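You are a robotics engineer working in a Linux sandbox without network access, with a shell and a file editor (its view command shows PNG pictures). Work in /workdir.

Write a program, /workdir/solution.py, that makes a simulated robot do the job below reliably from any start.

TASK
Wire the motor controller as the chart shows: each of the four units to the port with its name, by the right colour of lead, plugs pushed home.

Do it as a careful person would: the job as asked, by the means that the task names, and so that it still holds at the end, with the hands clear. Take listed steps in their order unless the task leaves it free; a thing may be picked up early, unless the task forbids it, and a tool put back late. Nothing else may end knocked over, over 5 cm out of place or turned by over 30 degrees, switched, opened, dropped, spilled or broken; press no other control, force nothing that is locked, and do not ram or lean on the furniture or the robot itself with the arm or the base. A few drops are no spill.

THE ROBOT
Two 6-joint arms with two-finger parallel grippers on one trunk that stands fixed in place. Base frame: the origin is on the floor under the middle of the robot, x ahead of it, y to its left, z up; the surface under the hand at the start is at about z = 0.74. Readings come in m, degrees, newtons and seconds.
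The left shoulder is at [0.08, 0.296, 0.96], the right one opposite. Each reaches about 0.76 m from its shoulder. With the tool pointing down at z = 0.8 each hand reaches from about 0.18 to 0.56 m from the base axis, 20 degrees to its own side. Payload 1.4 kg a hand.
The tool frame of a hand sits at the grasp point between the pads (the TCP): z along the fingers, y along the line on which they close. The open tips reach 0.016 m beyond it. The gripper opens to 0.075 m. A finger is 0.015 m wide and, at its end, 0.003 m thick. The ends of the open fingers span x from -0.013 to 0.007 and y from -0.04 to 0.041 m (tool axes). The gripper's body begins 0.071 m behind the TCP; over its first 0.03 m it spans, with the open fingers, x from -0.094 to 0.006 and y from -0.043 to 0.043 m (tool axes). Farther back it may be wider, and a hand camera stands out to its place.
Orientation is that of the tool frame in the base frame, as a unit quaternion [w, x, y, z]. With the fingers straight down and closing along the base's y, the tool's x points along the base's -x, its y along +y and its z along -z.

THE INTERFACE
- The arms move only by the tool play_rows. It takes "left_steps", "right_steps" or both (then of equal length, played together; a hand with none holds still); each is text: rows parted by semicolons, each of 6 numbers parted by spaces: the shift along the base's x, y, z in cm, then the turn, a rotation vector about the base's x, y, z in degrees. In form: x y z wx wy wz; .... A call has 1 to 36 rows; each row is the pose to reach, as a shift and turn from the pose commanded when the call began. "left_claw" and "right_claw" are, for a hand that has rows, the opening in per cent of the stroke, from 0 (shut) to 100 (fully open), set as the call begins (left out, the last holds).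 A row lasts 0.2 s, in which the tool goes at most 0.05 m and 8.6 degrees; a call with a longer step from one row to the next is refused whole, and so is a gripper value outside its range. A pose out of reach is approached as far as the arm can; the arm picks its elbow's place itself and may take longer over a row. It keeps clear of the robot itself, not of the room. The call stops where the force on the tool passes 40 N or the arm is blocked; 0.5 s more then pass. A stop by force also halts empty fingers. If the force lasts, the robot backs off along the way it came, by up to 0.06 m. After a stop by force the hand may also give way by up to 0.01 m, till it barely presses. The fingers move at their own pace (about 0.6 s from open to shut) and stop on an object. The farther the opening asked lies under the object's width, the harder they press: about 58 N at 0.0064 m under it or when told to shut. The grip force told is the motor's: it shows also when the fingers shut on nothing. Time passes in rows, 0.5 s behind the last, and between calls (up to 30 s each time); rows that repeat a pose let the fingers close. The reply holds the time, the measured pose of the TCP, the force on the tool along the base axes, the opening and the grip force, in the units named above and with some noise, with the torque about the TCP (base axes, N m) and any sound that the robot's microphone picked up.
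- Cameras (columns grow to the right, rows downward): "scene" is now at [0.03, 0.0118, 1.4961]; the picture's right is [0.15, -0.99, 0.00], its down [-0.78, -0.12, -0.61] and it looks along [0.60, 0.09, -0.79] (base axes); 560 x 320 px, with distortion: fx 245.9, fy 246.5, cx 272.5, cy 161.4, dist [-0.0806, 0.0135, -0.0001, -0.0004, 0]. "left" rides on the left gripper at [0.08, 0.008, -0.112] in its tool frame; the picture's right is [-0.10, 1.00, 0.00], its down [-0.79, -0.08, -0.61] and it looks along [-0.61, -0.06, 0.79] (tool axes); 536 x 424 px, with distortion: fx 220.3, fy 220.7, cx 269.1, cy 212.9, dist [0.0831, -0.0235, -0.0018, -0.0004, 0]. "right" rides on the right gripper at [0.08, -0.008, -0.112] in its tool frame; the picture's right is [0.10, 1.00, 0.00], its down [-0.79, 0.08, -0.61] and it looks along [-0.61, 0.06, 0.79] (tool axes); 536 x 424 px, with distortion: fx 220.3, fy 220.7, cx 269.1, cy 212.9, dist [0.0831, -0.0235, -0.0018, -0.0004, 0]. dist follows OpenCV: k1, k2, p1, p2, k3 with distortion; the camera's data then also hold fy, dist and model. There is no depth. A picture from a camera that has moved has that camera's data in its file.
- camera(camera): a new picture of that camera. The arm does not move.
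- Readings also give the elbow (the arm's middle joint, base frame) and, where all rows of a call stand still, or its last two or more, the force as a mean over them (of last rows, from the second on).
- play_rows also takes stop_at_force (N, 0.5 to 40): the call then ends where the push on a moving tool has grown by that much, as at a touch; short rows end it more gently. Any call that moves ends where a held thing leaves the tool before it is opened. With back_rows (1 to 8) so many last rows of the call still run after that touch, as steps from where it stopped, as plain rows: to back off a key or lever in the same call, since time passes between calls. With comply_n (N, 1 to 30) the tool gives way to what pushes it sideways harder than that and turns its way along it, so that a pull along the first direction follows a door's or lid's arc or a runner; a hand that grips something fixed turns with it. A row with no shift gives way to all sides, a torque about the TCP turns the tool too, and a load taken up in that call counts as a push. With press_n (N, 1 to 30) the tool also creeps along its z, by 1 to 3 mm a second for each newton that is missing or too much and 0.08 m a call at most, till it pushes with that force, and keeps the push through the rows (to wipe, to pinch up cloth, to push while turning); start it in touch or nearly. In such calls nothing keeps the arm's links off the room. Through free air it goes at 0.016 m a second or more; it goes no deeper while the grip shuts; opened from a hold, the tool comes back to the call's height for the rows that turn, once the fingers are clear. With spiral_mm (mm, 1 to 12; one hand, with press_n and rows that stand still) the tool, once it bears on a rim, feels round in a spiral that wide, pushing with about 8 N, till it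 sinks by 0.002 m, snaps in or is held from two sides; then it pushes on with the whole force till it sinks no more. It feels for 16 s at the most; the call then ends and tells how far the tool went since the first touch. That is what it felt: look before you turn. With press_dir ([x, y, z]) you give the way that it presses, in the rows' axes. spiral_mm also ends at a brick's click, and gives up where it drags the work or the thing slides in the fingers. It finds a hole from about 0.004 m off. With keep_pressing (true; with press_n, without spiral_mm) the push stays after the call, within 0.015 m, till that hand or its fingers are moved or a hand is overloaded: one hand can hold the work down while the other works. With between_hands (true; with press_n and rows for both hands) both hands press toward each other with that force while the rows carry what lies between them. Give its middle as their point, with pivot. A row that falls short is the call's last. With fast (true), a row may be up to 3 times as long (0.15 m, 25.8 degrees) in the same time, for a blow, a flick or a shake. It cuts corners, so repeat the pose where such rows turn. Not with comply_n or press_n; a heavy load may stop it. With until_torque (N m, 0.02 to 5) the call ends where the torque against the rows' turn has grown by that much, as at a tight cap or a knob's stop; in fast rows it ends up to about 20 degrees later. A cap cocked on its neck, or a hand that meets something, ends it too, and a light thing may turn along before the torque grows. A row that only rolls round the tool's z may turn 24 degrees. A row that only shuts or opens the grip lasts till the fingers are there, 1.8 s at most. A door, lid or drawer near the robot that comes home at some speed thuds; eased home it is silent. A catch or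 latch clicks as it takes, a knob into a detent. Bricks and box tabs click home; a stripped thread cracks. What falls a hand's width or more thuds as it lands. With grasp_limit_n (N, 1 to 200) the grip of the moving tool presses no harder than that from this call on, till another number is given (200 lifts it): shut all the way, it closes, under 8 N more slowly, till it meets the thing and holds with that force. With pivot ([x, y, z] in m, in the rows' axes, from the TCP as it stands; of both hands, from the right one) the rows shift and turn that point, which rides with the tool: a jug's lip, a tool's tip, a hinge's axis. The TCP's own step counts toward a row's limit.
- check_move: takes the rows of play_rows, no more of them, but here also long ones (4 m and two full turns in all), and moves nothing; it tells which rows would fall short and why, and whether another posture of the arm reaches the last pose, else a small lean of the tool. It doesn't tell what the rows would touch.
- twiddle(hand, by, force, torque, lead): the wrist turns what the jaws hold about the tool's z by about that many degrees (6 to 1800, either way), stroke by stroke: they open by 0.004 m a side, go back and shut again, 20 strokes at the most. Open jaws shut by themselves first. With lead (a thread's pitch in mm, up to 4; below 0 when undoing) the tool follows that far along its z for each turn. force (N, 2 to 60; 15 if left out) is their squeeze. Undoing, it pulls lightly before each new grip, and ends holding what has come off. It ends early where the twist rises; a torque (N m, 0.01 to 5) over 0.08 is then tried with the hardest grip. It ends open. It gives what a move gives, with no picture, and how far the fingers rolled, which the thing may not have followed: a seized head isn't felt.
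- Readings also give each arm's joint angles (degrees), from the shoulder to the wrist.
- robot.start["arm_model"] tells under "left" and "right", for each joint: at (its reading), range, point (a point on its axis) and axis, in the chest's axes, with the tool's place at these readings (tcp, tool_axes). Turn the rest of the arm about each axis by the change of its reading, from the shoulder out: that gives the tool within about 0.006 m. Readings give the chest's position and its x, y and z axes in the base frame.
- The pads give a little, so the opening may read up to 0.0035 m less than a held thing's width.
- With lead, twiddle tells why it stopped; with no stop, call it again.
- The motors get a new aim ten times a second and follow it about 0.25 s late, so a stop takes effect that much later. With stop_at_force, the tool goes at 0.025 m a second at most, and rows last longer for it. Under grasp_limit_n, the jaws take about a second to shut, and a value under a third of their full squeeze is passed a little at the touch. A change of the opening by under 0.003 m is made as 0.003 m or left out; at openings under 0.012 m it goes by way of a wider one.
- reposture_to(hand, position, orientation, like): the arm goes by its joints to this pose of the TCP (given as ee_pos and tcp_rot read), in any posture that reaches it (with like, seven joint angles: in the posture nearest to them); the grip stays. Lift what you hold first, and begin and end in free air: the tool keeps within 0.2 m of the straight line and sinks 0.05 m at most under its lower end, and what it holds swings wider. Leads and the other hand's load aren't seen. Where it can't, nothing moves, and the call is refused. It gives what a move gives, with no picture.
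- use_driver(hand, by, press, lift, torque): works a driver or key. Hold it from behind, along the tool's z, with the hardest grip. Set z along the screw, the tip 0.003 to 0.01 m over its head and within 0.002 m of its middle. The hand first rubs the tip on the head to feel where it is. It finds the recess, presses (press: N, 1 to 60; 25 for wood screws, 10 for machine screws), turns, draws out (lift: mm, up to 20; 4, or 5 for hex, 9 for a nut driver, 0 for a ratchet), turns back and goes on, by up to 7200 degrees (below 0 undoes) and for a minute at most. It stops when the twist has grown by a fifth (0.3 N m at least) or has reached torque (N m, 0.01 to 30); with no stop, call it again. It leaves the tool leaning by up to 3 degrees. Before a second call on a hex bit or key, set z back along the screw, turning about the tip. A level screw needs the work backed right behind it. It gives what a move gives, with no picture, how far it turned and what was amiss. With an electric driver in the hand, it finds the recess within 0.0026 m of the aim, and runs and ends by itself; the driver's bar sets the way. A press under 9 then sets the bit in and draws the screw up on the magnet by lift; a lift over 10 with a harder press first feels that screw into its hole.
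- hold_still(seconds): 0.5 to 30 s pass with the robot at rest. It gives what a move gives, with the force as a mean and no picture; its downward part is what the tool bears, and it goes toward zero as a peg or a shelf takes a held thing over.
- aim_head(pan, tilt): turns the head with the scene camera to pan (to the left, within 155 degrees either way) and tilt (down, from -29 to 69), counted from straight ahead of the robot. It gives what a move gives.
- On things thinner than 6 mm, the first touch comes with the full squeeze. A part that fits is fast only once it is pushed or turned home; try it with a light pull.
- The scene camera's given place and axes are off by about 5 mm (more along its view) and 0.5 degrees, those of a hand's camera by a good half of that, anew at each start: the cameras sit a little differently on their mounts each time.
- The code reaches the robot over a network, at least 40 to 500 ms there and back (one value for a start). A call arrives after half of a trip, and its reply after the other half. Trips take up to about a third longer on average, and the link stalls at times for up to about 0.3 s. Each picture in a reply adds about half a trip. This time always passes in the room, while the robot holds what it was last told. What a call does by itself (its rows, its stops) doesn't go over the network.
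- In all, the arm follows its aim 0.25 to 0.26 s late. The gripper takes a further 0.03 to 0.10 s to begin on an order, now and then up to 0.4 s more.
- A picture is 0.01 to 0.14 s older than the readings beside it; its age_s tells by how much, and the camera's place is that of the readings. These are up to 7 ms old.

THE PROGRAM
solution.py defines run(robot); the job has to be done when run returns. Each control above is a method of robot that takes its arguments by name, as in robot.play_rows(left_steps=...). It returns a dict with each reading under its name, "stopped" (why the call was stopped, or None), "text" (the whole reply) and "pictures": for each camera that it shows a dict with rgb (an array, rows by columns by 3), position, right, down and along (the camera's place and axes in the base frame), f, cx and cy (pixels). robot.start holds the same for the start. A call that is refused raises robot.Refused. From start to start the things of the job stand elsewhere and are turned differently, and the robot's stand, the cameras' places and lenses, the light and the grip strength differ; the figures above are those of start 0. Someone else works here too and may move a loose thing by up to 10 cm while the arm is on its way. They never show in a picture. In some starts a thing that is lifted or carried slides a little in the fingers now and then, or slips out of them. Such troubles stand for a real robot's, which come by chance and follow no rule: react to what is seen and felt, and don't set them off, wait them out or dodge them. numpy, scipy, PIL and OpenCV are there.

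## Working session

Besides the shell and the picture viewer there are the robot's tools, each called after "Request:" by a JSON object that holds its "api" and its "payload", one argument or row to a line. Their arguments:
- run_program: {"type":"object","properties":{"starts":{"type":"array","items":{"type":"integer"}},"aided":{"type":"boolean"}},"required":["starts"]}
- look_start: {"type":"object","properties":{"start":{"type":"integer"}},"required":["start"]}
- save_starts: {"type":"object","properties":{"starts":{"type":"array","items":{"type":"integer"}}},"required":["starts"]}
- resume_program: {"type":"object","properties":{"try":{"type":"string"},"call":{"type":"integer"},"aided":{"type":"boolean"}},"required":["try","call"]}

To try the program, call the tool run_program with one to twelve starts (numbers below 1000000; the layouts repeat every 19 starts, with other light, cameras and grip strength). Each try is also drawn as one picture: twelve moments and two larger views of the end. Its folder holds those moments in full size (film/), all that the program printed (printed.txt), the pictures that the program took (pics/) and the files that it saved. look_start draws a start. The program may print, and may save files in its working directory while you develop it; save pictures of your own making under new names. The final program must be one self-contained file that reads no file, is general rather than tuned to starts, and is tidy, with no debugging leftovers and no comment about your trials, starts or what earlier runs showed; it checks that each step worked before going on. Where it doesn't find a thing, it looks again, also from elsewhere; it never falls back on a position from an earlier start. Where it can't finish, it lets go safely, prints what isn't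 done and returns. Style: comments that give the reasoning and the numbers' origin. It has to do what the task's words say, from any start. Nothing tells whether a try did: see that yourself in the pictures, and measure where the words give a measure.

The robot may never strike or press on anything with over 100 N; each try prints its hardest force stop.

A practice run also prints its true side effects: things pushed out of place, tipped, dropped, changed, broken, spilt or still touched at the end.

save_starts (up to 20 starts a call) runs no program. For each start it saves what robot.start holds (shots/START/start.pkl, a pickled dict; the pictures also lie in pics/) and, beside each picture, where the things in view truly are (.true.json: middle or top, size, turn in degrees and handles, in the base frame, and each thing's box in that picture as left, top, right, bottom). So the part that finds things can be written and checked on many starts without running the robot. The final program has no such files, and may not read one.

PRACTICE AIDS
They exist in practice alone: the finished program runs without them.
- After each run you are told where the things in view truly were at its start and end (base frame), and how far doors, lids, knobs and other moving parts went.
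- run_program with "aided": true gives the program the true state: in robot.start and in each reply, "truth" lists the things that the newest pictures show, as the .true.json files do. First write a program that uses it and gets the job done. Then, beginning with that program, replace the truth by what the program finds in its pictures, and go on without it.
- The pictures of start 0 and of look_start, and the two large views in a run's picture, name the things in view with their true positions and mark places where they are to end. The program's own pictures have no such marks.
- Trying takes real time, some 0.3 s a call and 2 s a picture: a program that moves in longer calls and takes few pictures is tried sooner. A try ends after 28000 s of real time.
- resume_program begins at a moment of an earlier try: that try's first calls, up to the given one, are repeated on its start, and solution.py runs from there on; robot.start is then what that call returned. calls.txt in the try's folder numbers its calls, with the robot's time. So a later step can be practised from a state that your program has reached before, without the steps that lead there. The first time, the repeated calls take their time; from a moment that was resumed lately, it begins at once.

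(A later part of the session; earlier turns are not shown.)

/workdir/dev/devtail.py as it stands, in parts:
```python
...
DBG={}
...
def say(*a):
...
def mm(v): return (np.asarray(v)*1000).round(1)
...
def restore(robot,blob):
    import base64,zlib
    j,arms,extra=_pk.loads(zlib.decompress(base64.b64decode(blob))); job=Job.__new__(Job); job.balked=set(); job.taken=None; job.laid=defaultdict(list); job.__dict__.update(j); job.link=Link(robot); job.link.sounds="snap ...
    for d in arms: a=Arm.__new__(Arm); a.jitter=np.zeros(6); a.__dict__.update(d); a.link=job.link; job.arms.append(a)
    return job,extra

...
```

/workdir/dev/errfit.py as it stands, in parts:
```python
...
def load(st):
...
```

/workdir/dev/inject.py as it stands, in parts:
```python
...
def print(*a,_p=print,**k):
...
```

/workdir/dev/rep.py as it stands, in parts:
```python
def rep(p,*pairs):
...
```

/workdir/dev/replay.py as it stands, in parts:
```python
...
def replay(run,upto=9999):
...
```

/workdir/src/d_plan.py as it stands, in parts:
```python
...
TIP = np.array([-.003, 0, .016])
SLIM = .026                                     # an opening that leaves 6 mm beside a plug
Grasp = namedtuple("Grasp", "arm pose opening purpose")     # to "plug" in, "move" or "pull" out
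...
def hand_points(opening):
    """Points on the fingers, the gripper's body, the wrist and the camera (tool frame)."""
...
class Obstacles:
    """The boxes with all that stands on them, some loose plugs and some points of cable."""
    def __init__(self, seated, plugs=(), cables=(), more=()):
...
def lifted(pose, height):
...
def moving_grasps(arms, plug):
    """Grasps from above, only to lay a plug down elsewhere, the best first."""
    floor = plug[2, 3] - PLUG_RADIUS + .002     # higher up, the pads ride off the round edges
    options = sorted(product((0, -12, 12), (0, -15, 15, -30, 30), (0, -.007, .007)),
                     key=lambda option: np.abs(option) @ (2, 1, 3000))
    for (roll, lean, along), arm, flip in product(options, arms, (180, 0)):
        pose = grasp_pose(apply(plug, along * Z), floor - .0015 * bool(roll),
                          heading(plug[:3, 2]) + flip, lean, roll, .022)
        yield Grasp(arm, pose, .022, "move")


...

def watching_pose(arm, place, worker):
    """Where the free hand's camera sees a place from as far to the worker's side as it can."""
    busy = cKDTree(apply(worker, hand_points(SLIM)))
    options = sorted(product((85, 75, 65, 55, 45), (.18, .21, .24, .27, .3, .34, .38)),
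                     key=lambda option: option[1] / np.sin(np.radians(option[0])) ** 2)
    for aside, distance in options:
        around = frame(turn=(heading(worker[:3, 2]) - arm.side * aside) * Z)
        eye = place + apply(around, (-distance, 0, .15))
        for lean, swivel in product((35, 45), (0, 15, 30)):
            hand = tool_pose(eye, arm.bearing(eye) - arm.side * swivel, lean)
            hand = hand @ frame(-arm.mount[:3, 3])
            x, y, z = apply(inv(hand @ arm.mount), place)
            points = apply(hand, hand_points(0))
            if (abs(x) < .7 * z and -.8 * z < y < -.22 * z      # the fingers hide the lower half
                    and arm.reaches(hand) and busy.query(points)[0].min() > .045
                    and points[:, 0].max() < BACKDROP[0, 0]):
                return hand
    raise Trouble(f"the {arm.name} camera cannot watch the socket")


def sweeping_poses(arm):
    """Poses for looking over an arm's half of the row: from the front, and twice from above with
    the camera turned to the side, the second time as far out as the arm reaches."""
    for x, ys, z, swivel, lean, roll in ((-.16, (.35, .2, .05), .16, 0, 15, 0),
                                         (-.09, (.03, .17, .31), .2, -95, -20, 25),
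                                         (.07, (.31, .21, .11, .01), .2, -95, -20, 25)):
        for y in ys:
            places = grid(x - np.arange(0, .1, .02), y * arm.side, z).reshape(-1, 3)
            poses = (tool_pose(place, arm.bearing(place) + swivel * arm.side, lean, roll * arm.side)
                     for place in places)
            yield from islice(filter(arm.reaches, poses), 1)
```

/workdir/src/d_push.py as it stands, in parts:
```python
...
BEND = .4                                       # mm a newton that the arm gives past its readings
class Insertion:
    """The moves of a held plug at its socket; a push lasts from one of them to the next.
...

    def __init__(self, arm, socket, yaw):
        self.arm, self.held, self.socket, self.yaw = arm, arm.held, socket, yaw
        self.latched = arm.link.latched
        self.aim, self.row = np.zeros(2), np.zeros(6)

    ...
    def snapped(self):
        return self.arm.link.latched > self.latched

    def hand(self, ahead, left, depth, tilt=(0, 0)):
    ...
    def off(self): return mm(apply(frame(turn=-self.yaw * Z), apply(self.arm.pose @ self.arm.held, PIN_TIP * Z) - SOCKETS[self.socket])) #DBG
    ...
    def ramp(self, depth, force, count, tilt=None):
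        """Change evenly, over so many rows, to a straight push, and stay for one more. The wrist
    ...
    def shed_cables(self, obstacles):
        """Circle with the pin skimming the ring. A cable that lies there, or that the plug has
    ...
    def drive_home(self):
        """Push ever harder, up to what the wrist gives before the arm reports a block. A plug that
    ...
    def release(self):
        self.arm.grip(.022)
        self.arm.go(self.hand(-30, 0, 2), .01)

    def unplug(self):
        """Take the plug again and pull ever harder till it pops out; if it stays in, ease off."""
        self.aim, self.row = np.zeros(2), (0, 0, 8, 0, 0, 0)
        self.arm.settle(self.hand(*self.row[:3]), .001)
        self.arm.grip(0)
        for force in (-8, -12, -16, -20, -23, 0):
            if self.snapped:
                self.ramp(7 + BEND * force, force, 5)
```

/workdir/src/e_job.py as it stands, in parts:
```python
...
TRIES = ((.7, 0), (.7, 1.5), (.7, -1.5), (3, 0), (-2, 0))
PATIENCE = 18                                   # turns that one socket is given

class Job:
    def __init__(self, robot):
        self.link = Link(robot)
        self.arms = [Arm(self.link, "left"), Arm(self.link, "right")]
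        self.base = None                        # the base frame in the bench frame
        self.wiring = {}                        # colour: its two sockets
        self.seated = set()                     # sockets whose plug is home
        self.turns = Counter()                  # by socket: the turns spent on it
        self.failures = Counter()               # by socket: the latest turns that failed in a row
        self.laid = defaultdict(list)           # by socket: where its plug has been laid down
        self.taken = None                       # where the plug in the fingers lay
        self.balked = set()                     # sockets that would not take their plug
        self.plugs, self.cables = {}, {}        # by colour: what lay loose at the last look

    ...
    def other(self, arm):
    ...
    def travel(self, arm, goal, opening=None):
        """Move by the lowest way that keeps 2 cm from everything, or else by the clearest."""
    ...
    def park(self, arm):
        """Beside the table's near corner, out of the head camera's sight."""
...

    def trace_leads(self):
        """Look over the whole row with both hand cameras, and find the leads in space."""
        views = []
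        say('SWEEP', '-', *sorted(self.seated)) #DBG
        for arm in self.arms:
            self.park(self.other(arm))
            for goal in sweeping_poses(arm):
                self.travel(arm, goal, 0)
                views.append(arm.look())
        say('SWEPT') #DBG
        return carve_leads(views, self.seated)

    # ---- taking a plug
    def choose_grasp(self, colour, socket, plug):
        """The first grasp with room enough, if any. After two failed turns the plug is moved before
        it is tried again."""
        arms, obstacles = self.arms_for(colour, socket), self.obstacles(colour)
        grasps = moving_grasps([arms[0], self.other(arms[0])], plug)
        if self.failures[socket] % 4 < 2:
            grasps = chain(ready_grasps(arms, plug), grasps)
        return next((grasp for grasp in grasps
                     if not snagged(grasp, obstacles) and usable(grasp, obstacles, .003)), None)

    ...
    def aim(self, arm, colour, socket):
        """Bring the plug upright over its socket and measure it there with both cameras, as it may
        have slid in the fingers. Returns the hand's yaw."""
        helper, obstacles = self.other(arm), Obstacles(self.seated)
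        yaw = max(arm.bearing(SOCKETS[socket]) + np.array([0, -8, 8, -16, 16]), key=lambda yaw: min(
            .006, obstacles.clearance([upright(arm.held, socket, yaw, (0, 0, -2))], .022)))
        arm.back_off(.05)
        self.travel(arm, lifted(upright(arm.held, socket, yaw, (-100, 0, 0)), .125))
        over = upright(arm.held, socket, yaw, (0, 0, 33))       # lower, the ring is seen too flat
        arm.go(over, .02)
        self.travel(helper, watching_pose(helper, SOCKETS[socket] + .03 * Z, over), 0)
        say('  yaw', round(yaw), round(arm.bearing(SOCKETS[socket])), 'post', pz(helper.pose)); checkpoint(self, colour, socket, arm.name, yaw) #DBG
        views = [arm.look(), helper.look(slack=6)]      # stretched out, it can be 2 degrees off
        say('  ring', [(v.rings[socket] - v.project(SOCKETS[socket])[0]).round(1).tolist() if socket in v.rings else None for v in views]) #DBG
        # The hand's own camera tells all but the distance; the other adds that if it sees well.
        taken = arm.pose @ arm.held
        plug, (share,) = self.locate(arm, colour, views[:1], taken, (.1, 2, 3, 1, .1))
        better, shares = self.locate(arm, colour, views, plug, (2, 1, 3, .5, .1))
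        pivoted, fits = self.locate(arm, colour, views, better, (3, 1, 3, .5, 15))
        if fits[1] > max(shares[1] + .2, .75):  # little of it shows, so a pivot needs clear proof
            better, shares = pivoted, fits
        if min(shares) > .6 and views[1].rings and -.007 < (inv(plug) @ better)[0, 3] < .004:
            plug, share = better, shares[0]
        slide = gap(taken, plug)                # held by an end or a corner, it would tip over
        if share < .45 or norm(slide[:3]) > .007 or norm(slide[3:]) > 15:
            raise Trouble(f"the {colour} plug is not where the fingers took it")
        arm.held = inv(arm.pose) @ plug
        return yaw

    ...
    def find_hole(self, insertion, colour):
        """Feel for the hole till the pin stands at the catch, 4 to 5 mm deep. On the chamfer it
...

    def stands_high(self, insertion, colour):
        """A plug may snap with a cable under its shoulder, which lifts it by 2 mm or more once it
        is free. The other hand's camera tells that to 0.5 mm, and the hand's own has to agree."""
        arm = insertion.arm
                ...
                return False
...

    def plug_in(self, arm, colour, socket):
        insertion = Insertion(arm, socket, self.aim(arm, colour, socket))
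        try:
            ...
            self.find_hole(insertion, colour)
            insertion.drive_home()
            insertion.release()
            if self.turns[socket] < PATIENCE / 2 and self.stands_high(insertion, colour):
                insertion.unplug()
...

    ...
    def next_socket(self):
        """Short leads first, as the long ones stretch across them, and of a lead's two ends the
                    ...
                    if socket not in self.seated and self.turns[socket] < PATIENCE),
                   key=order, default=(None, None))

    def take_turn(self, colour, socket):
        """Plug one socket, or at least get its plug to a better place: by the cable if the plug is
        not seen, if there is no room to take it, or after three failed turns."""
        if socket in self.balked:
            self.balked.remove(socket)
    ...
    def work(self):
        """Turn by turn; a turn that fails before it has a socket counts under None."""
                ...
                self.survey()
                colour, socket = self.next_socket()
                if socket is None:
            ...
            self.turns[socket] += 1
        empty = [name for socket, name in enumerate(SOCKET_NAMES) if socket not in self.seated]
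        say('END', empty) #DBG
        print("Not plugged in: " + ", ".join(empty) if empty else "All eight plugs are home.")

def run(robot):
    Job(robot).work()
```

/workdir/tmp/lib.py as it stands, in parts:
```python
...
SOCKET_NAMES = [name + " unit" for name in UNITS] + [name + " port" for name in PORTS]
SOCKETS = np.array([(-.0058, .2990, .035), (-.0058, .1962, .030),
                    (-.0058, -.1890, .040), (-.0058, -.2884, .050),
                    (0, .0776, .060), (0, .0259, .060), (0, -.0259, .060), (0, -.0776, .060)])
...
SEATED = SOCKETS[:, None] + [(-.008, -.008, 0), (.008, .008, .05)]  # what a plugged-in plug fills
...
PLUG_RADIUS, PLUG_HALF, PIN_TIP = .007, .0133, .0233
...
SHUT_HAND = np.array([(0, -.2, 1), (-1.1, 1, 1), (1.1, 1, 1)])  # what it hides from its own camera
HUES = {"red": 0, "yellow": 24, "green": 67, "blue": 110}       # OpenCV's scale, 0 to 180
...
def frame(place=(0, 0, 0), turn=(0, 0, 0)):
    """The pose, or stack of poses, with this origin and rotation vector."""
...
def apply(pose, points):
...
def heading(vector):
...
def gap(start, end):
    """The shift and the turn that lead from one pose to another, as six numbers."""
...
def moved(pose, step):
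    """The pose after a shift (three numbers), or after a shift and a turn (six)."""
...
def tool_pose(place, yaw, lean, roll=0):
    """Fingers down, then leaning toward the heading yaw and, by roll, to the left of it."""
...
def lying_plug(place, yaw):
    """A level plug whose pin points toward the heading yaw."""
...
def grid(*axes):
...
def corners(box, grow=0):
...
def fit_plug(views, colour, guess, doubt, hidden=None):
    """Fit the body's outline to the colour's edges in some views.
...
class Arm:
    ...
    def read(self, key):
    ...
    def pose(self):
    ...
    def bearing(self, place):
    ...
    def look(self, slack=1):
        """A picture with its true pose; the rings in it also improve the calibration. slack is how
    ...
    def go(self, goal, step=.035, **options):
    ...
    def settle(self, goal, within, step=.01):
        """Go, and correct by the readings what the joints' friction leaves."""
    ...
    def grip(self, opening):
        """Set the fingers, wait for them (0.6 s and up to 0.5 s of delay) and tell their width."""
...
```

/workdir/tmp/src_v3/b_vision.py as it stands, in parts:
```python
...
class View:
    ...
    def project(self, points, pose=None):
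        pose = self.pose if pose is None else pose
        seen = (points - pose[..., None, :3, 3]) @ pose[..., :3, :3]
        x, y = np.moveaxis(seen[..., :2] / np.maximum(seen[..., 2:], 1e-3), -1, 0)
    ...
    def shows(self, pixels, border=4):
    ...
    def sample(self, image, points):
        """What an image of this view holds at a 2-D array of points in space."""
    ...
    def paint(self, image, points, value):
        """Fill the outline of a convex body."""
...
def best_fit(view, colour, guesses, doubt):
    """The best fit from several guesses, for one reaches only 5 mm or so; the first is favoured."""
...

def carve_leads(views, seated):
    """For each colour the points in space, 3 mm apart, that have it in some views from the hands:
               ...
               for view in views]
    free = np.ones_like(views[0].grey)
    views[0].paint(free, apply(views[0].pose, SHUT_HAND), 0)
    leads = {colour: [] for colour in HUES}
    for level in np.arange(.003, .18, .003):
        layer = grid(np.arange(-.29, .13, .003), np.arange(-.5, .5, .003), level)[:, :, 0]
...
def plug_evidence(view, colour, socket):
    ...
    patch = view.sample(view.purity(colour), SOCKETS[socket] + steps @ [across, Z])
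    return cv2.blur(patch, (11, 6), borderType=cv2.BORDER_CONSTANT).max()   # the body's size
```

View /workdir/tmp/a.png

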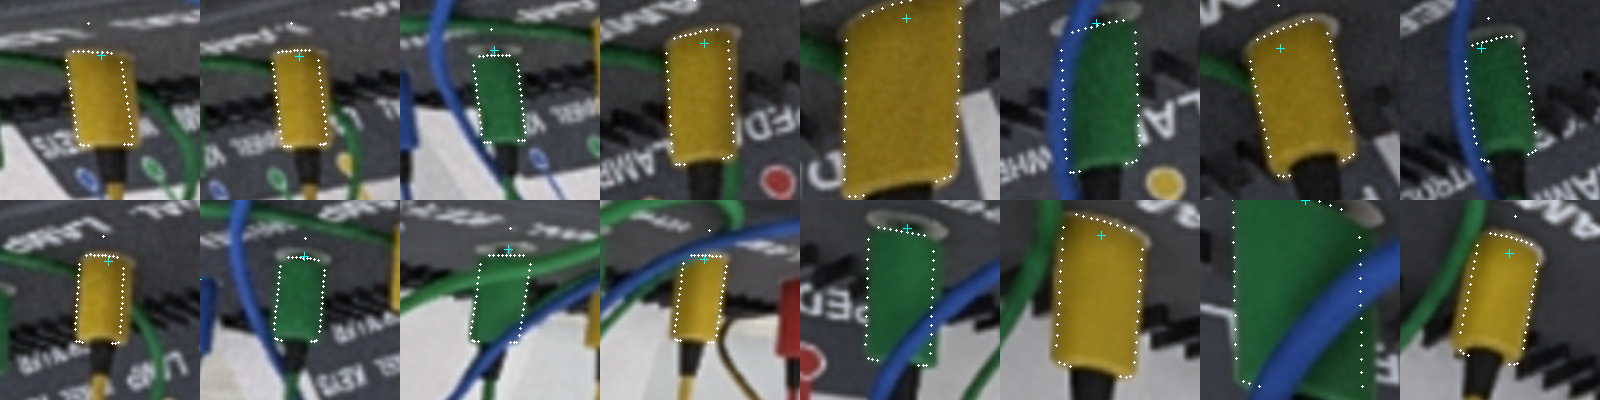

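```bash
cd /workdir/dev && cat > /tmp/ed.py <<'E'
from rep import rep
rep('b_vision.py',
'''def carve_leads(''','''def past_hand(view):
    """A mask of what a hand's camera sees past the shut fingers."""
    mask = np.ones_like(view.grey)
    view.paint(mask, apply(view.pose, SHUT_HAND), 0)
    return mask


def carve_leads(''',
'''    free = np.ones_like(views[0].grey)
    views[0].paint(free, apply(views[0].pose, SHUT_HAND), 0)
    leads = {colour: [] for colour in HUES}
''','''    leads, free = {colour: [] for colour in HUES}, past_hand(views[0])
''',
'''.max()   # the body's size

''','''.max()   # the body's size


def plug_lift(views, colour, socket):
    """How far a plug stands above its seat: the median over the hand views that show it well.
    A cable across it can mislead one view, so there have to be two."""
    lifts = []
    for view in views:
        sight = view.pose[:3, 3] - SOCKETS[socket]
        home = frame(SOCKETS[socket] + PLUG_HALF * Z, heading(sight) * Z) @ frame(turn=180 * X)
        if norm(sight) < .38 and view.sample(past_hand(view), [corners(SEATED[socket])]).min() > .5:
            guesses = [home, moved(home, .004 * Z)]
            plug, (share,) = best_fit(view, colour, guesses, (.1, 2, 4, 2, .1))
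            if share > .5:
                lifts.append(gap(home, plug)[2])
    say('  lift', socket, mm(sorted(lifts))) #DBG
    return np.median(lifts) if len(lifts) > 1 else 0

''',
'''        seen = (points - pose''','''        seen = (np.asarray(points) - pose''')
rep('b_vision.py','(np.asarray(points) - pose','(points - pose')
rep('d_plan.py',
'''            yield from islice(filter(arm.reaches, poses), 1)

''','''            yield from islice(filter(arm.reaches, poses), 1)


def inspecting_poses(arm):
    """Poses before an arm's half of the row, from which the camera sees the plugs nearly level."""
    places = grid(-.125, arm.side * np.arange(.32, -.05, -.09), .125).reshape(-1, 3)
    return filter(arm.reaches, (tool_pose(place, arm.bearing(place), 55) for place in places))

''')
rep('d_push.py',
'''    def __init__(self, arm, socket, yaw):
        self.arm, self.held, self.socket, self.yaw = arm, arm.held, socket, yaw
        self.latched = arm.link.latched
''','''    def __init__(self, arm, socket, yaw, snapped=False):
        self.arm, self.held, self.socket, self.yaw = arm, arm.held, socket, yaw
        self.others = arm.link.latched - snapped        # how many other plugs are in
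''',
'latched > self.latched','latched > self.others',
('    def unplug(self):','        for force in (-8'),'''    def regrip(self):
        """Take the plug again where it stands, about 2 mm short of home."""
        self.aim, self.row = np.zeros(2), (0, 0, 8, 0, 0, 0)
        self.arm.go(self.hand(-30, 0, 2), .02)
        self.arm.settle(self.hand(*self.row[:3]), .001)
        self.arm.grip(0)

    def unplug(self):
        """Pull ever harder till the plug pops out; if it stays in, ease off."""
        self.regrip()
''')
rep('e_job.py',
'''        self.plugs, self.cables = {}, {} ''','''        self.insertions = {}                    # by socket: how its plug went in
        self.high = set()                       # sockets whose plug was seen not to be quite home
        self.plugs, self.cables = {}, {} ''',
'# sockets whose plug is home','# sockets whose plug has snapped in',
('    def trace_leads(self):','    # ---- taking a plug'),'''    def look_along(self, poses_for):
        """Views of the whole row, each hand looking from its own poses."""
        views = []
        say('SWEEP', '-', *sorted(self.seated)) #DBG
        for arm in self.arms:
            self.park(self.other(arm))
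            for goal in poses_for(arm):
                self.travel(arm, goal, 0)
                views.append(arm.look())
        say('SWEPT') #DBG
        return views

    def trace_leads(self):
        return carve_leads(self.look_along(sweeping_poses), self.seated)

''',
('    def plug_in(self, arm, colour, socket):','            insertion.drive_home()'),'''    def seat(self, insertion, colour):
        """Get the plug home and the hand away, or else come away with the plug."""
        arm, socket = insertion.arm, insertion.socket
        try:
            if insertion.snapped:
                insertion.regrip()
            else:
                insertion.shed_cables(Obstacles(self.seated))
                self.find_hole(insertion, colour)
''',
'''        self.park(self.other(arm))

    # ---- the whole job''','''        self.park(self.other(arm))

    def plug_in(self, arm, colour, socket):
        self.insertions[socket] = Insertion(arm, socket, self.aim(arm, colour, socket))
        self.seat(self.insertions[socket], colour)

    def press_again(self, colour, socket):
        """Go back to a plug, once for each time that it went in, and hold it as it was held."""
        earlier = self.insertions.pop(socket)
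        arm, helper = earlier.arm, self.other(earlier.arm)
        self.travel(arm, lifted(earlier.hand(-100, 0, 0), .125), ASTRIDE)
        self.travel(helper, watching_pose(helper, socket, earlier.hand(0, 0, -33)), 0)
        self.seated.remove(socket)
        arm.held = earlier.held
        self.seat(Insertion(arm, socket, earlier.yaw, snapped=True), colour)

    # ---- the whole job''',
'watching_pose(helper, SOCKETS[socket] + .03 * Z, over)','watching_pose(helper, socket, over)',
'(0, 0, -2))], .022)','(0, 0, -2))], ASTRIDE)',
'''                   key=order, default=(None, None))
''','''                   key=order, default=None)

    def inspect(self):
        """A tug at its cable may lift a plug without a sound, so in the end all are measured, to
        about 0.5 mm. Returns one that is to be pressed again, if any."""
        views = self.look_along(inspecting_poses)
        self.park(self.arms[-1])
        high = [(colour, socket) for colour in HUES for socket in self.wiring[colour]
                if socket in self.seated and plug_lift(views, colour, socket) > .0015]
        self.high = {socket for _, socket in high}
        return next((step for step in high if step[1] in self.insertions), None)
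''',
'''        if socket in self.balked:''','''        if socket in self.seated:
            return self.press_again(colour, socket)
        if socket in self.balked:''',
'colour, socket = self.next_socket()','colour, socket = self.next_socket() or self.inspect() or (None, None)',
('        empty = [name for','\n\ndef run('),'''        left = [name for k, name in enumerate(SOCKET_NAMES) if k not in self.seated - self.high]
        say('END', left) #DBG
        print("No plug is home in: " + ", ".join(left) if left else "All eight plugs are home.")
''')
rep('d_plan.py',
'''def watching_pose(arm, place, worker):
    """Where the free hand's camera sees a place from as far to the worker's side as it can."""
    busy = cKDTree(apply(worker, hand_points(SLIM)))''','''def watching_pose(arm, socket, worker):
    """Where the free hand's camera sees a socket from as far to the worker's side as it can."""
    place, busy = SOCKETS[socket] + .03 * Z, cKDTree(apply(worker, hand_points(SLIM)))''',
'''SLIM = .026                                     # an opening that leaves 6 mm beside a plug''',
'''SLIM, ASTRIDE = .026, .022                      # openings that leave 6 and 4 mm beside a plug''',
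'lean, roll, .022)','lean, roll, ASTRIDE)','pose, .022, "move"','pose, ASTRIDE, "move"')
rep('d_push.py','grip(.022)','grip(ASTRIDE)')
E
python - < /tmp/ed.py; sed -i 's/job.balked=set(); /job.balked=set(); job.insertions={}; job.high=set(); /; s/if k not in (.link.,.arms.)}/if k not in ("link","arms","insertions")}/' devtail.py; grep -c insertions devtail.py
cat > /tmp/body.py <<'E'
job.seated=set(range(8)); job.link.sounds='snap'*8; arm=job.arms[0]
arm.held=frame((.0012,0,.0105),58*Y)@frame(turn=180*Z)
job.insertions[6]=Insertion(arm,6,arm.bearing(SOCKETS[6])); arm.held=None; job.taken=lying_plug((-.2,0,.007),90)
job.work()
print(''.join(l for l in open('log.txt') if any(k in l for k in ('!','PUSH','TROUBLE','seat','==','pinch','drag','lift'))))
E
python build.py lib; python mkres2.py /tmp/body.py 068_start141:588; grep -h "  held" ../runs/069*/log.txt
```

```text
2
1695 lines
resume 068_start141 539
77   held 0.0137 [-0.1  0.  11.1] az 0 el 28.7
121   held 0.0134 [ 1.1  0.  10.1] az 0 el 32.3
```

Request:
{"api": "resume_program", "payload": {
  "try": "068_start141",
  "call": 539,
  "aided": true
}}

```text
start 141: the program ran to its end; ended at 1118 s after 80 calls; force stops 0; side effects: none; picture: runs/071_start141/film.png
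truly, at the start (base frame, m): yellow lead middle [0.399, -0.007, 0.743]; yellow plug middle [0.399, 0.258, 0.747], turned 172.0 degrees; yellow plug middle [0.4, -0.272, 0.747], turned 8.0 degrees; red lead middle [0.307, -0.066, 0.743]; red plug middle [0.283, 0.197, 0.747], turned 177.0 degrees; red plug middle [0.333, -0.33, 0.747], turned 14.0 degrees; blue lead middle [0.341, 0.112, 0.743]; blue plug middle [0.319, 0.376, 0.747], turned 13.0 degrees; blue plug middle [0.363, -0.152, 0.747], turned 177.0 degrees; green lead middle [0.428, 0.089, 0.743]; green plug middle [0.424, 0.353, 0.747], turned 9.0 degrees; green plug middle [0.432, -0.176, 0.747], turned 9.0 degrees
truly, at the end (base frame, m): yellow lead middle [0.566, 0.152, 0.838]; yellow plug middle [0.527, 0.309, 0.791], turned -96.0 degrees; yellow plug middle [0.534, 0.035, 0.816], turned -93.0 degrees; red lead middle [0.55, -0.118, 0.859]; red plug middle [0.533, 0.087, 0.816], turned -21.0 degrees; red plug middle [0.527, -0.28, 0.805], turned 93.0 degrees; blue lead middle [0.524, 0.04, 0.836]; blue plug middle [0.527, 0.207, 0.785], turned -10.0 degrees; blue plug middle [0.534, -0.068, 0.816], turned 123.0 degrees; green lead middle [0.523, -0.049, 0.831]; green plug middle [0.534, -0.017, 0.817], turned -32.0 degrees; green plug middle [0.527, -0.181, 0.795], turned 114.0 degrees
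No plug is home in: WHEEL port
25   lift 3 [-0.3]
25   lift 4 [-0.7 -0.6  0.7]
25   lift 0 [-0.1  0.3]
25   lift 5 [-0.6 -0.3 -0.3  0.   0.6  0.6]
25   lift 2 [-0.3 -0.1]
25   lift 6 [2.5 2.6 2.8 3.1 3.2]
25   lift 1 [-0.2 -0.   0.5]
25   lift 7 [-0.1 -0.1 -0.   0.3  0.4]
25 == green WHEEL port
37   PUSH 13 [ -9.1  -1.8 -22.9] [ 5. -0. 13.]
41   seat 2.9 [0.64]
42   seat 6.8 [0.71]
80   lift 3 [-0.9 -0.3]
80   lift 4 [-0.5 -0.1 -0.   0.5  0.9]
80   lift 0 [-0.2  0.2]
80   lift 5 [-0.5 -0.2 -0.   0.3  1.4  2.3]
80   lift 2 [-0.1  0.2]
80   lift 6 [1.6 1.6 2.1]
80   lift 1 [-0.2  0.1  0.3]
80   lift 7 [-0.3 -0.2 -0.   0.2  0.6]
```

```bash
cd /workdir/dev && sed -n '/==/,/SWEEP/p' ../runs/071_start141/log.txt | cut -c1-150; python zoom.py 071_start141 6 0.05 41 42 2>&1 | tail -3; cat zoom.py pu.py
```

```text
25 == green WHEEL port
35    stage 13 7 [13. -0.  2.]
37   PUSH 13 [ -9.1  -1.8 -22.9] [ 5. -0. 13.]
41    look r [] [0. 0. 0.] [0. 0. 0.]
41   seat 2.9 [0.64]
42    look l [] [0. 0. 0.] [0. 0. 0.]
42   seat 6.8 [0.71]
58 survey ev 2:0.44 6:0.46
58 SWEEP - 0 1 2 3 4 5 6 7
# zoom.py RUN socket half calls... : crops around a socket
from vis import *
run=glob.glob('/workdir/runs/'+sys.argv[1])[0]; k=int(sys.argv[2]); half=float(sys.argv[3]); V=views(run); ims=[]
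for c in sys.argv[4:]:
    v=V[min(V,key=lambda x:abs(x-int(c)))](); u=v.project(SOCKETS[k])[0]; S=380; kk=S/2/(half/norm(v.pose[:3,3]-SOCKETS[k])*220)
    M=np.array([[kk,0,S/2-kk*u[0]],[0,kk,S*.55-kk*u[1]]])
    im=cv2.warpAffine(v.rgb*1.3,M,(S,S),flags=cv2.INTER_CUBIC).clip(0,255).astype(np.uint8)[...,::-1].copy(); cv2.putText(im,'%s %d'%(v.name,v.call),(2,12),0,.45,(0,255,255)); ims.append(im)
sheet(ims,min(4,len(ims)),'/workdir/tmp/b.png')
# pu.py RUN colour arm from to
import pickle,sys,glob
L=pickle.load(open(glob.glob('/workdir/runs/'+sys.argv[1])[0]+'/log.pkl','rb')); col,a=sys.argv[2:4]
for i in range(int(sys.argv[4]),min(int(sys.argv[5]),len(L))):
    n,k,r=L[i]
    t=[x for x in r.get('truth',[]) if x['name']==col+' plug' and x['tilt']<40]
    print(i,n[:4],r.get(a+'_ft_force'),r.get(a+'_moment'),(r.get(a+'_joint angles') or [])[1:5],r.get('heard'),(r['stopped'] or '')[:50],[(x['centre'],x['tilt']) for x in t])
```

View /workdir/tmp/b.png

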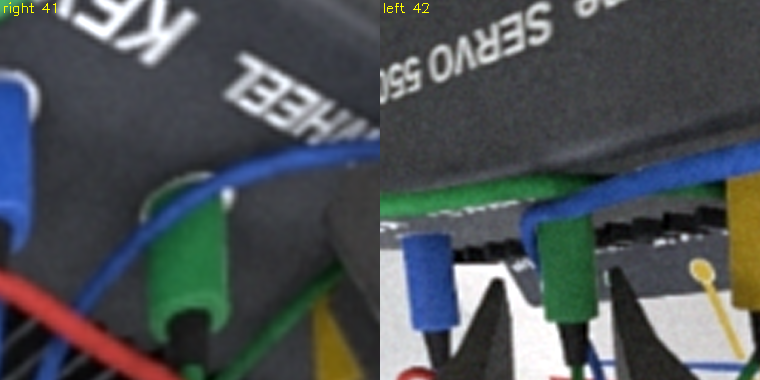

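```bash
cd /workdir/dev && python pu.py 071_start141 green left 24 59 | cut -c1-170; python - <<'E'
import pickle
L=pickle.load(open('/workdir/runs/071_start141/log.pkl','rb')); print([(i,L[i][2].get('left_grip_width')) for i in range(33,54)])
E
```

```text
24 came None None [] None  [([0.533, -0.016, 0.819], 0), ([0.527, -0.181, 0.795], 1)]
25 play [-3.1, -3.4, -2.7] [0.03, -0.03, 0.03] [2.9, 0.0, 93.3, 70.0] None  [([0.533, -0.016, 0.819], 0), ([0.527, -0.181, 0.795], 1)]
26 play [-3.1, 3.3, 1.0] [-0.01, 0.05, 0.04] [14.9, 0.0, 134.1, -30.0] None  [([0.533, -0.016, 0.819], 0), ([0.527, -0.181, 0.795], 1)]
27 play [-3.5, 3.1, 1.8] [0.0, 0.02, 0.05] [14.9, 0.0, 134.1, -30.0] None  [([0.533, -0.016, 0.819], 0), ([0.527, -0.181, 0.795], 1)]
28 play [-4.4, 2.9, 1.3] [-0.05, -0.07, 0.02] [32.9, 0.0, 117.1, -31.9] None  [([0.533, -0.016, 0.819], 0), ([0.527, -0.181, 0.795], 1)]
29 play [-6.2, 4.1, 2.4] [-0.13, -0.1, 0.06] [38.9, 0.0, 108.5, -28.4] None  [([0.534, -0.017, 0.819], 3), ([0.527, -0.181, 0.795], 1)]
30 play [-0.6, 0.7, -0.4] [-0.09, -0.03, 0.09] [38.8, 0.0, 108.5, -28.3] None  [([0.534, -0.017, 0.819], 3), ([0.527, -0.181, 0.795], 1)]
31 play [1.0, 0.0, -1.3] [-0.04, -0.02, 0.03] [38.8, 0.0, 108.8, -29.1] None  [([0.534, -0.017, 0.819], 3), ([0.527, -0.181, 0.795], 1)]
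32 play [1.5, 0.1, -1.2] [-0.04, -0.04, 0.08] [38.7, 0.0, 108.9, -29.3] None  [([0.534, -0.017, 0.819], 3), ([0.527, -0.181, 0.795], 1)]
33 play [-1.4, 2.0, -2.8] [-0.08, -0.09, -0.03] [38.5, 0.0, 108.6, -28.7] None  [([0.534, -0.017, 0.819], 3), ([0.527, -0.181, 0.795], 1)]
34 play [-1.8, 1.5, 0.0] [-0.17, -0.15, 0.06] [38.5, 0.0, 108.4, -28.2] None  [([0.534, -0.017, 0.819], 4), ([0.527, -0.181, 0.795], 1)]
35 play [10.9, -7.7, 1.6] [-0.26, -0.28, 0.05] [38.7, 0.0, 110.3, -30.6] None  [([0.534, -0.017, 0.818], 2), ([0.527, -0.181, 0.795], 1)]
36 play [4.4, -4.0, 16.7] [-0.21, -0.35, 0.01] [39.6, 0.0, 110.7, -30.8] None  [([0.534, -0.016, 0.815], 2), ([0.527, -0.181, 0.795], 1)]
37 play [4.3, -3.3, 13.0] [-0.39, -0.47, 0.01] [39.5, 0.0, 111.4, -32.2] None  [([0.533, -0.017, 0.815], 1), ([0.527, -0.181, 0.795], 1)]
38 play [0.2, -0.9, 0.4] [-0.07, -0.11, 0.07] [39.0, 0.0, 110.0, -31.6] None  [([0.534, -0.017, 0.815], 2), ([0.527, -0.181, 0.795], 1)]
39 play [-1.2, 1.5, -1.0] [0.0, -0.07, 0.1] [39.0, 0.0, 110.0, -31.6] None  [([0.534, -0.017, 0.816], 2), ([0.527, -0.181, 0.795], 1)]
40 play [3.9, -3.1, -2.4] [0.03, -0.01, -0.02] [32.8, 0.0, 117.0, -31.5] None  [([0.534, -0.017, 0.816], 2), ([0.527, -0.181, 0.795], 1)]
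41 came None None [] None  [([0.534, -0.017, 0.816], 2), ([0.527, -0.181, 0.795], 1)]
42 came None None [] None  [([0.534, -0.017, 0.816], 2), ([0.527, -0.181, 0.795], 1)]
43 play [3.2, -3.1, -2.4] [0.0, 0.06, -0.02] [32.7, 0.0, 117.5, -31.7] None  [([0.534, -0.017, 0.816], 2), ([0.527, -0.181, 0.795], 1)]
44 play [-7.7, 4.6, 2.5] [-0.09, -0.08, -0.01] [38.4, 0.0, 108.7, -28.6] None  [([0.534, -0.017, 0.816], 3), ([0.527, -0.181, 0.795], 1)]
45 play [-5.3, 2.9, 4.2] [-0.02, -0.01, 0.06] [38.4, 0.0, 108.6, -28.4] None  [([0.534, -0.017, 0.816], 3), ([0.527, -0.181, 0.795], 1)]
46 play [-5.4, 3.2, -6.3] [-0.04, -0.01, -0.03] [38.1, 0.0, 108.1, -27.8] None  [([0.534, -0.017, 0.816], 3), ([0.527, -0.181, 0.795], 1)]
47 play [-8.3, 6.9, -12.2] [-0.06, -0.04, -0.02] [38.0, 0.0, 107.3, -26.5] None  [([0.534, -0.017, 0.816], 4), ([0.527, -0.181, 0.795], 1)]
48 play [-8.1, 6.6, -11.8] [0.05, 0.28, 0.07] [38.0, 0.0, 106.7, -25.7] None  [([0.534, -0.017, 0.816], 5), ([0.527, -0.181, 0.795], 1)]
49 play [-7.3, 4.5, -17.1] [0.2, 0.29, 0.03] [37.8, 0.0, 106.4, -25.5] None  [([0.534, -0.017, 0.816], 5), ([0.527, -0.181, 0.795], 1)]
50 play [-9.0, 7.4, -20.0] [0.17, 0.36, 0.0] [37.7, 0.0, 105.9, -24.7] None  [([0.535, -0.017, 0.817], 5), ([0.527, -0.181, 0.795], 1)]
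51 play [-0.9, 0.9, 3.4] [0.03, 0.15, 0.04] [38.2, 0.0, 108.9, -28.8] None  [([0.534, -0.017, 0.817], 3), ([0.527, -0.181, 0.795], 1)]
52 play [-3.7, 2.2, 2.8] [-0.02, -0.02, 0.04] [38.3, 0.0, 108.9, -28.8] None  [([0.534, -0.017, 0.817], 4), ([0.527, -0.181, 0.795], 1)]
53 play [5.3, -2.9, -2.4] [0.02, 0.07, 0.01] [33.0, 0.0, 117.1, -31.3] None  [([0.534, -0.017, 0.817], 4), ([0.527, -0.181, 0.795], 1)]
54 play [2.4, -2.1, -1.7] [0.05, 0.04, -0.01] [19.6, 0.0, 131.7, -33.2] None  [([0.534, -0.017, 0.817], 4), ([0.527, -0.181, 0.795], 1)]
55 play [2.4, -2.3, -1.8] [0.03, 0.06, 0.01] [19.6, 0.0, 131.7, -33.2] None  [([0.534, -0.017, 0.817], 4), ([0.527, -0.181, 0.795], 1)]
56 play [-2.8, -2.2, -1.7] [-0.01, -0.05, 0.02] [1.9, 0.0, 94.8, 69.1] None  [([0.534, -0.017, 0.817], 4), ([0.527, -0.181, 0.795], 1)]
57 aim_ [-2.2, -2.8, -2.1] [0.0, -0.04, 0.03] [1.9, 0.0, 94.8, 69.1] None  [([0.534, -0.017, 0.817], 4), ([0.527, -0.181, 0.795], 1)]
58 came None None [] None  [([0.534, -0.017, 0.817], 4), ([0.527, -0.181, 0.795], 1)]
[(33, 0.0221), (34, 0.0134), (35, 0.0134), (36, 0.0134), (37, 0.0134), (38, 0.0134), (39, 0.0224), (40, 0.0224), (41, None), (42, None), (43, 0.0224), (44, 0.0224), (45, 0.0134), (46, 0.0134), (47, 0.0134), (48, 0.0134), (49, 0.0134), (50, 0.0134), (51, 0.0134), (52, 0.0221), (53, 0.0224)]
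```

```bash
cd /workdir/dev && cat > t_top.py <<'E'
from vis import *
import os
W={"yellow":(0,5),"blue":(1,7),"green":(2,6),"red":(3,4)}; COL={k:c for c in W for k in W[c]}
def meas(v,k,hide,doubt,yaw=None):
    home=frame(SOCKETS[k]+PLUG_HALF*Z,(heading(v.pose[:3,3]-SOCKETS[k]) if yaw is None else yaw)*Z)@frame(turn=180*X)
    h=None if not hide else (lambda view,p: hide*(p[:,2]-home[2,3])>.008)
    plug,(s,)=fit_plug([v],COL[k],moved(home,.001*Z),doubt,h); return 1000*(plug[2,3]-home[2,3]),s
R=[]
for run in sorted(glob.glob('/workdir/runs/0[5-7]*')):
    if not os.path.exists(run+'/log.txt') or not glob.glob(run+'/pics/*png'): continue
    V=views(run); L=pickle.load(open(run+'/log.pkl','rb')); k=None; n=0; yaw=None
    for l in open(run+'/log.txt'):
        w=l.split()
        if len(w)>4 and w[1]=='==': k=SOCKET_NAMES.index(w[3]+' '+w[4]); n=0
        if len(w)>2 and w[1]=='yaw': yaw=float(w[2])
        if len(w)>2 and w[1]=='seat' and k is not None and int(w[0]) in V:
            c=int(w[0]); v=V[c](); P=apply(inv(v.arm.base),SOCKETS[k])
            T=[t for t in L[c][2].get('truth',[]) if t['name']==COL[k]+' plug' and norm(np.array(t['centre'][:2])-P[:2])<.03]
            true=round(1000*(T[0]['centre'][2]-.74-.015-SOCKETS[k,2])) if T else -9
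            R.append((run[-12:],c,k,n,true,float(w[2]),[meas(v,k,h,(.3,.3,3,1,3) if n==0 else (.1,2,3,3,.1),yaw) for h in (0,-1,1)],[meas(v,k,h,(.1,2,4,2,.1)) for h in (0,-1,1)])); n+=1
pickle.dump(R,open('/tmp/top.pkl','wb'))
E
python t_top.py; python - <<'E'
import pickle,numpy as np
R=pickle.load(open('/tmp/top.pkl','rb')); print(len(R),sorted({r[0] for r in R}))
for t in (0,1):
  for j in (6,7):
    A=np.array([[m[0] for m in r[j]] for r in R if r[4]==t and r[3]==0]); print(t,j,len(A),'mean',A.mean(0).round(2),'sd',A.std(0).round(2),'max',A.max(0).round(1))
for r in R:
    if r[4]>1 or r[3]>0 or max(m[0] for m in r[6]+r[7])>1.6: print(r[:6],[round(float(m[0]),1) for m in r[6]],[round(float(m[0]),1) for m in r[7]])
E
```

```text
Traceback (most recent call last):
  File "/workdir/dev/t_top.py", line 20, in <module>
    R.append((run[-12:],c,k,n,true,float(w[2]),[meas(v,k,h,(.3,.3,3,1,3) if n==0 else (.1,2,3,3,.1),yaw) for h in (0,-1,1)],[meas(v,k,h,(.1,2,4,2,.1)) for h in (0,-1,1)])); n+=1
                                   ~~~~~^^^^^^
ValueError: could not convert string to float: '[-0.'
Traceback (most recent call last):
  File "<stdin>", line 2, in <module>
FileNotFoundError: [Errno 2] No such file or directory: '/tmp/top.pkl'
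```

```bash
cd /workdir/dev && sed -i 's/true,float(w\[2\]),/true,w[2],/' t_top.py && python t_top.py; cat > /tmp/an.py <<'E'
import pickle,numpy as np
R=pickle.load(open('/tmp/top.pkl','rb')); print(len(R),sorted({r[0][-12:-8] for r in R}))
for t in (0,1):
  for j in (6,7):
    A=np.array([[m[0] for m in r[j]] for r in R if r[4]==t and r[3]==0]); print(t,j,len(A),'mean',A.mean(0).round(2),'sd',A.std(0).round(2),'max',A.max(0).round(1))
n=0
for r in R:
    if (r[4]>1 or r[3]>0 or max(m[0] for m in r[6][:1]+r[7][:1])>1.3) and n<30: n+=1; print(*r[:6],[round(float(m[0]),1) for m in r[6]],[round(float(m[0]),1) for m in r[7]])
E
python /tmp/an.py
```

```text
168 ['/064', '/065', '066_', '069_', '071_']
0 6 79 mean [0.22 0.1  0.17] sd [0.45 1.09 1.15] max [1.4 2.2 6.7]
0 7 79 mean [ 0.09 -0.13  0.11] sd [0.47 1.14 1.23] max [1.4 1.9 8.1]
1 6 8 mean [0.94 0.47 0.98] sd [2.56 1.48 2.68] max [7.5 3.1 7.8]
1 7 8 mean [1.01 0.22 0.95] sd [2.73 1.57 2.78] max [7.9 3.  8.1]
/064_start20 105 6 1 0 [-0.1 [1.4, 1.5, 0.8] [0.2, 0.4, 0.1]
/064_start20 149 2 1 0 [-0.3 [-0.7, -0.1, -1.6] [0.8, 1.6, 0.7]
/064_start20 196 5 1 0 [ [2.1, 2.3, 0.6] [0.0, 0.6, -0.9]
/064_start20 237 0 1 0 [ [-0.6, -1.8, 0.4] [-0.5, -1.9, -0.3]
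/064_start20 281 1 1 0 [-0. [0.1, 0.1, 0.1] [-0.3, -0.7, -0.1]
/064_start20 328 7 1 0 [-0.1 [0.8, 1.3, -0.8] [0.1, 0.6, -0.8]
/064_start20 369 4 1 0 [-0. [0.5, 0.8, 0.4] [-0.1, -0.1, -0.0]
/064_start20 412 3 1 0 [ [1.1, 0.3, 1.7] [0.1, -1.0, 0.5]
/064_start21 104 6 1 0 [ [1.8, 1.8, 0.9] [0.5, 0.5, 0.5]
/064_start21 149 2 1 0 [-0.1 [1.5, 1.6, -0.3] [0.2, 1.0, 0.0]
/064_start21 194 5 1 0 [ [1.0, 1.3, -0.2] [-0.2, 0.2, -0.4]
/064_start21 235 0 1 0 [ [-1.7, -2.1, -0.5] [-0.9, -2.6, -0.5]
/064_start21 279 7 1 0 [-0. [0.7, 0.9, 0.2] [0.4, -0.2, 0.5]
/064_start21 323 1 1 0 [ [1.3, 1.3, 1.5] [-0.0, -0.1, 0.1]
/064_start21 365 4 1 0 [ [1.6, 1.6, 0.9] [0.4, 0.2, 0.5]
/064_start21 409 3 1 0 [-0.1 [-0.2, -1.0, 0.3] [0.1, -0.9, 0.3]
/064_start27 120 6 1 0 [-0.1 [1.7, 1.7, 0.7] [0.4, 0.6, 0.3]
/064_start27 168 2 1 1 [ [1.3, 1.1, -0.5] [0.7, 1.3, 0.3]
/064_start27 214 5 1 0 [ [2.5, 2.7, 1.8] [0.3, 0.6, -0.1]
/064_start27 257 0 1 0 [-0.1 [-0.9, -2.6, -0.0] [-0.3, -2.3, 0.0]
/064_start27 300 1 1 0 [-0.1 [-0.3, 0.3, -0.6] [0.3, 0.5, 0.1]
/064_start27 346 7 1 0 [-0.2 [0.3, 0.4, 0.2] [-0.5, -0.5, -0.0]
/064_start27 394 4 1 0 [-0. [1.6, 1.7, 0.3] [0.3, 0.5, 0.1]
/064_start27 438 3 1 0 [-0.2 [-0.4, -0.7, 0.5] [-0.1, -1.1, 0.4]
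/064_start33 103 6 1 0 [ [-1.8, 3.0, -3.5] [0.3, 0.5, -6.1]
/064_start33 148 2 1 0 [-0.1 [-0.2, -0.5, -1.8] [1.0, 1.4, 0.6]
/064_start33 193 5 1 0 [-0.2 [0.6, 0.5, -1.0] [0.5, 0.8, 0.1]
/064_start33 237 0 1 0 [0.3 [-0.1, -0.7, 0.3] [-0.6, -1.5, -0.3]
/064_start33 281 1 1 0 [-0.2 [-1.2, -0.9, -1.2] [-0.8, -0.9, -0.6]
/064_start33 327 7 1 0 [ [1.7, 2.2, 0.8] [0.1, 0.2, 0.1]
```

```bash
cd /workdir/dev && cat > /tmp/an.py <<'E'
import pickle,numpy as np
R=pickle.load(open('/tmp/top.pkl','rb'))
for n in (0,1):
    A=np.array([[m[0] for m in r[7]] for r in R if r[4]==0 and r[3]==n]); print(n,len(A),'mean',A.mean(0).round(2),'sd',A.std(0).round(2),'max',A.max(0).round(1))
for r in R:
    if r[4]>1 or r[4]<0 or r[7][0][0]>1.0 or r[0].endswith('34') and r[2]==4: print(*r[:5],[round(float(m[0]),1) for m in r[7]],[round(float(m[1]),1) for m in r[7]])
E
python /tmp/an.py
```

```text
0 79 mean [ 0.09 -0.13  0.11] sd [0.47 1.14 1.23] max [1.4 1.9 8.1]
1 73 mean [ 0.1  -0.13  0.11] sd [0.48 1.18 1.27] max [1.4 1.9 8.1]
/064_start33 148 2 0 0 [1.0, 1.4, 0.6] [0.8, 0.7, 0.8]
/064_start33 148 2 1 0 [1.0, 1.4, 0.6] [0.8, 0.7, 0.8]
/064_start34 568 4 0 1 [1.0, 1.0, 1.0] [0.7, 0.7, 0.8]
/064_start34 568 4 1 1 [1.0, 1.0, 1.0] [0.7, 0.7, 0.8]
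/064_start44 153 2 0 0 [1.4, 1.3, 1.4] [0.8, 0.8, 0.9]
/064_start44 153 2 1 0 [1.4, 1.3, 1.4] [0.8, 0.8, 0.9]
/064_start47 200 2 0 0 [1.1, 1.6, 0.7] [0.8, 0.7, 0.8]
/064_start47 200 2 1 0 [1.1, 1.6, 0.7] [0.8, 0.7, 0.8]
/064_start49 141 2 0 0 [1.2, 1.5, 0.8] [1.0, 1.0, 1.0]
/064_start49 141 2 1 0 [1.2, 1.5, 0.8] [1.0, 1.0, 1.0]
071_start141 41 6 0 1 [7.9, 0.3, 8.1] [0.7, 0.9, 0.8]
071_start141 42 6 1 1 [3.2, 2.1, 3.5] [0.7, 0.9, 1.0]
```

```bash
cd /workdir/dev && cat > /tmp/ed.py <<'E'
from rep import rep
import re
p='/workdir/src/b_vision.py'; s=open(p).read(); s=s[:s.index('def plug_lift(')]+'''def plug_lift(view, colour, socket):
    """How far a plug stands above its seat, to about 0.5 mm, or NaN if it hardly shows. A cable
    across its foot makes it seem higher, so its top is also measured alone."""
    facing = heading(view.pose[:3, 3] - SOCKETS[socket])
    home = frame(SOCKETS[socket] + PLUG_HALF * Z, facing * Z) @ frame(turn=180 * X)
    (whole, (share,)), (top, _) = (
        fit_plug([view], colour, moved(home, .001 * Z), (.1, 2, 4, 2, .1), hidden)
        for hidden in (None, lambda _, places: places[:, 2] < SOCKETS[socket, 2] + .005))
    return min(whole[2, 3], top[2, 3]) - home[2, 3] if share > .5 else np.nan


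'''
open(p,'w').write(s)
rep('e_job.py',
('    def stands_high(','    def seat('),'''    def stands_high(self, arm, colour, socket):
        """A plug may snap with a cable under its shoulder, which lifts it by 2 mm or more once it
        is free. Both hands' cameras have to agree on that."""
        return all(spy_lift(plug_lift(watcher.look(), colour, socket)) > HIGH for watcher in (self.other(arm), arm)) #DBG
        return all(plug_lift(watcher.look(), colour, socket) > HIGH
                   for watcher in (self.other(arm), arm))

''',
'self.stands_high(insertion, colour)','self.stands_high(arm, colour, socket)',
'PATIENCE = 18 ','HIGH = .0013                                    # a plug that stands higher is not home\nPATIENCE = 18 ',
('    def inspect(self):','    def take_turn('),'''    def inspect(self):
        """A tug at its cable may lift a plug without a sound, so in the end each is measured from
        two places or more. Returns one that is to be pressed again, if any."""
        views, self.high = self.look_along(inspecting_poses), {}
        self.park(self.arms[-1])
        for colour in HUES:
            for socket in self.seated & set(self.wiring[colour]):
                lifts = [plug_lift(view, colour, socket) for view in views
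                         if norm(view.pose[:3, 3] - SOCKETS[socket]) < .38      # 8 pixels wide
                         and view.sample(past_hand(view), [corners(SEATED[socket])]).min() > .5]
                say('  lift', socket, mm(np.sort(lifts))) #DBG
                if np.isfinite(lifts).sum() > 1 and np.nanmedian(lifts) > HIGH:
                    self.high[socket] = colour
        return next(((colour, socket) for socket, colour in self.high.items()
                     if socket in self.insertions), None)

''',
'self.high = set()                       # sockets whose plug was seen not to be quite home','self.high = {}                          # socket: the colour of a plug not quite home in it',
"for k, name in enumerate(SOCKET_NAMES) if k not in self.seated - self.high]","for socket, name in enumerate(SOCKET_NAMES)\n                if socket not in self.seated or socket in self.high]")
rep('d_push.py',
('        """Pull ever harder till','\n\n'),'''        """Pull ever harder till the plug pops out; if it stays in, push it back."""
        self.regrip()
        for force in (-8, -12, -16, -20, -23):
            self.ramp(7 + BEND * force, force, 5)
            if not self.snapped:
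                return
        self.ramp(7, 0, 5)
        self.drive_home()''')
E
python - < /tmp/ed.py; echo "def spy_lift(h): say('  seat',mm(h)); return h" >> devtail.py; python build.py lib; tail -15 ../src/d_push.py; cat > /tmp/t2.py <<'E'
from vis import *
W={"yellow":(0,5),"blue":(1,7),"green":(2,6),"red":(3,4)}; COL={k:c for c in W for k in W[c]}
for r,a,b in (('070_start141',0,99),('071_start141',0,25),('071_start141',58,99)):
    V=views('/workdir/runs/'+r); vs=[V[c]() for c in V if a<=c<=b]
    print(r,[(k,float(mm(np.nanmedian([plug_lift(v,COL[k],k) for v in vs if norm(v.pose[:3,3]-SOCKETS[k])<.38 and v.sample(past_hand(v),[corners(SEATED[k])]).min()>.5])))) for k in range(8)])
V=views('/workdir/runs/065_start93')
for l in open('/workdir/runs/065_start93/log.txt'):
    if ' seat' in l or '==' in l:
        c=int(l.split()[0]); print(l.strip(), c in V and [(k,float(mm(plug_lift(V[c](),COL[k],k)))) for k in (5,)])
from replay import replay
job,ns,view=replay('068_start146',291); print([mm(plug_lift(view(n),'yellow',5)) for n in (290,291)])
E
python - < /tmp/t2.py
```

```text
        self.arm.go(self.hand(-30, 0, 2), .02)
        self.arm.settle(self.hand(*self.row[:3]), .001)
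        self.arm.grip(0)

    def unplug(self):
        """Pull ever harder till the plug pops out; if it stays in, push it back."""
        self.regrip()
        for force in (-8, -12, -16, -20, -23):
            self.ramp(7 + BEND * force, force, 5)
            if not self.snapped:
                return
        self.ramp(7, 0, 5)
        self.drive_home()


070_start141 [(0, -0.3), (1, -0.5), (2, -0.5), (3, -0.2), (4, 0.0), (5, -0.2), (6, 2.5), (7, -0.0)]
071_start141 [(0, 0.1), (1, -0.3), (2, -0.3), (3, -0.3), (4, -0.6), (5, -0.2), (6, 2.6), (7, -0.1)]
071_start141 [(0, -0.0), (1, -0.3), (2, -0.0), (3, -0.6), (4, -0.1), (5, 0.1), (6, 1.5), (7, -0.0)]
9   seat 8.2 [0.9] [(5, nan)]
10   seat 7.9 [0.71] [(5, 0.8)]
37 == blue KEYS port False
92 == blue KEYS port False
131   seat 10.1 [0.77] [(5, -0.2)]
136 == blue KEYS unit False
172   seat 9.8 [0.71] [(5, nan)]
177 == red PEDAL port False
216   seat 10.1 [1.] [(5, -0.8)]
[np.float64(1.6), np.float64(2.8)]
```

```bash
cd /workdir/dev && python - <<'E'
from vis import *
V=views('/workdir/runs/065_start93'); print([mm(plug_lift(V[c](),'blue',7)) for c in (9,10,131)])
E
sed -i 's/job.high=set()/job.high={}/' devtail.py; sed -i "s/,'lift'//" /tmp/body.py; python mkres2.py /tmp/body.py 068_start141:588
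```

```text
[np.float64(1.8), np.float64(2.4), np.float64(-0.3)]
1696 lines
resume 068_start141 539
```

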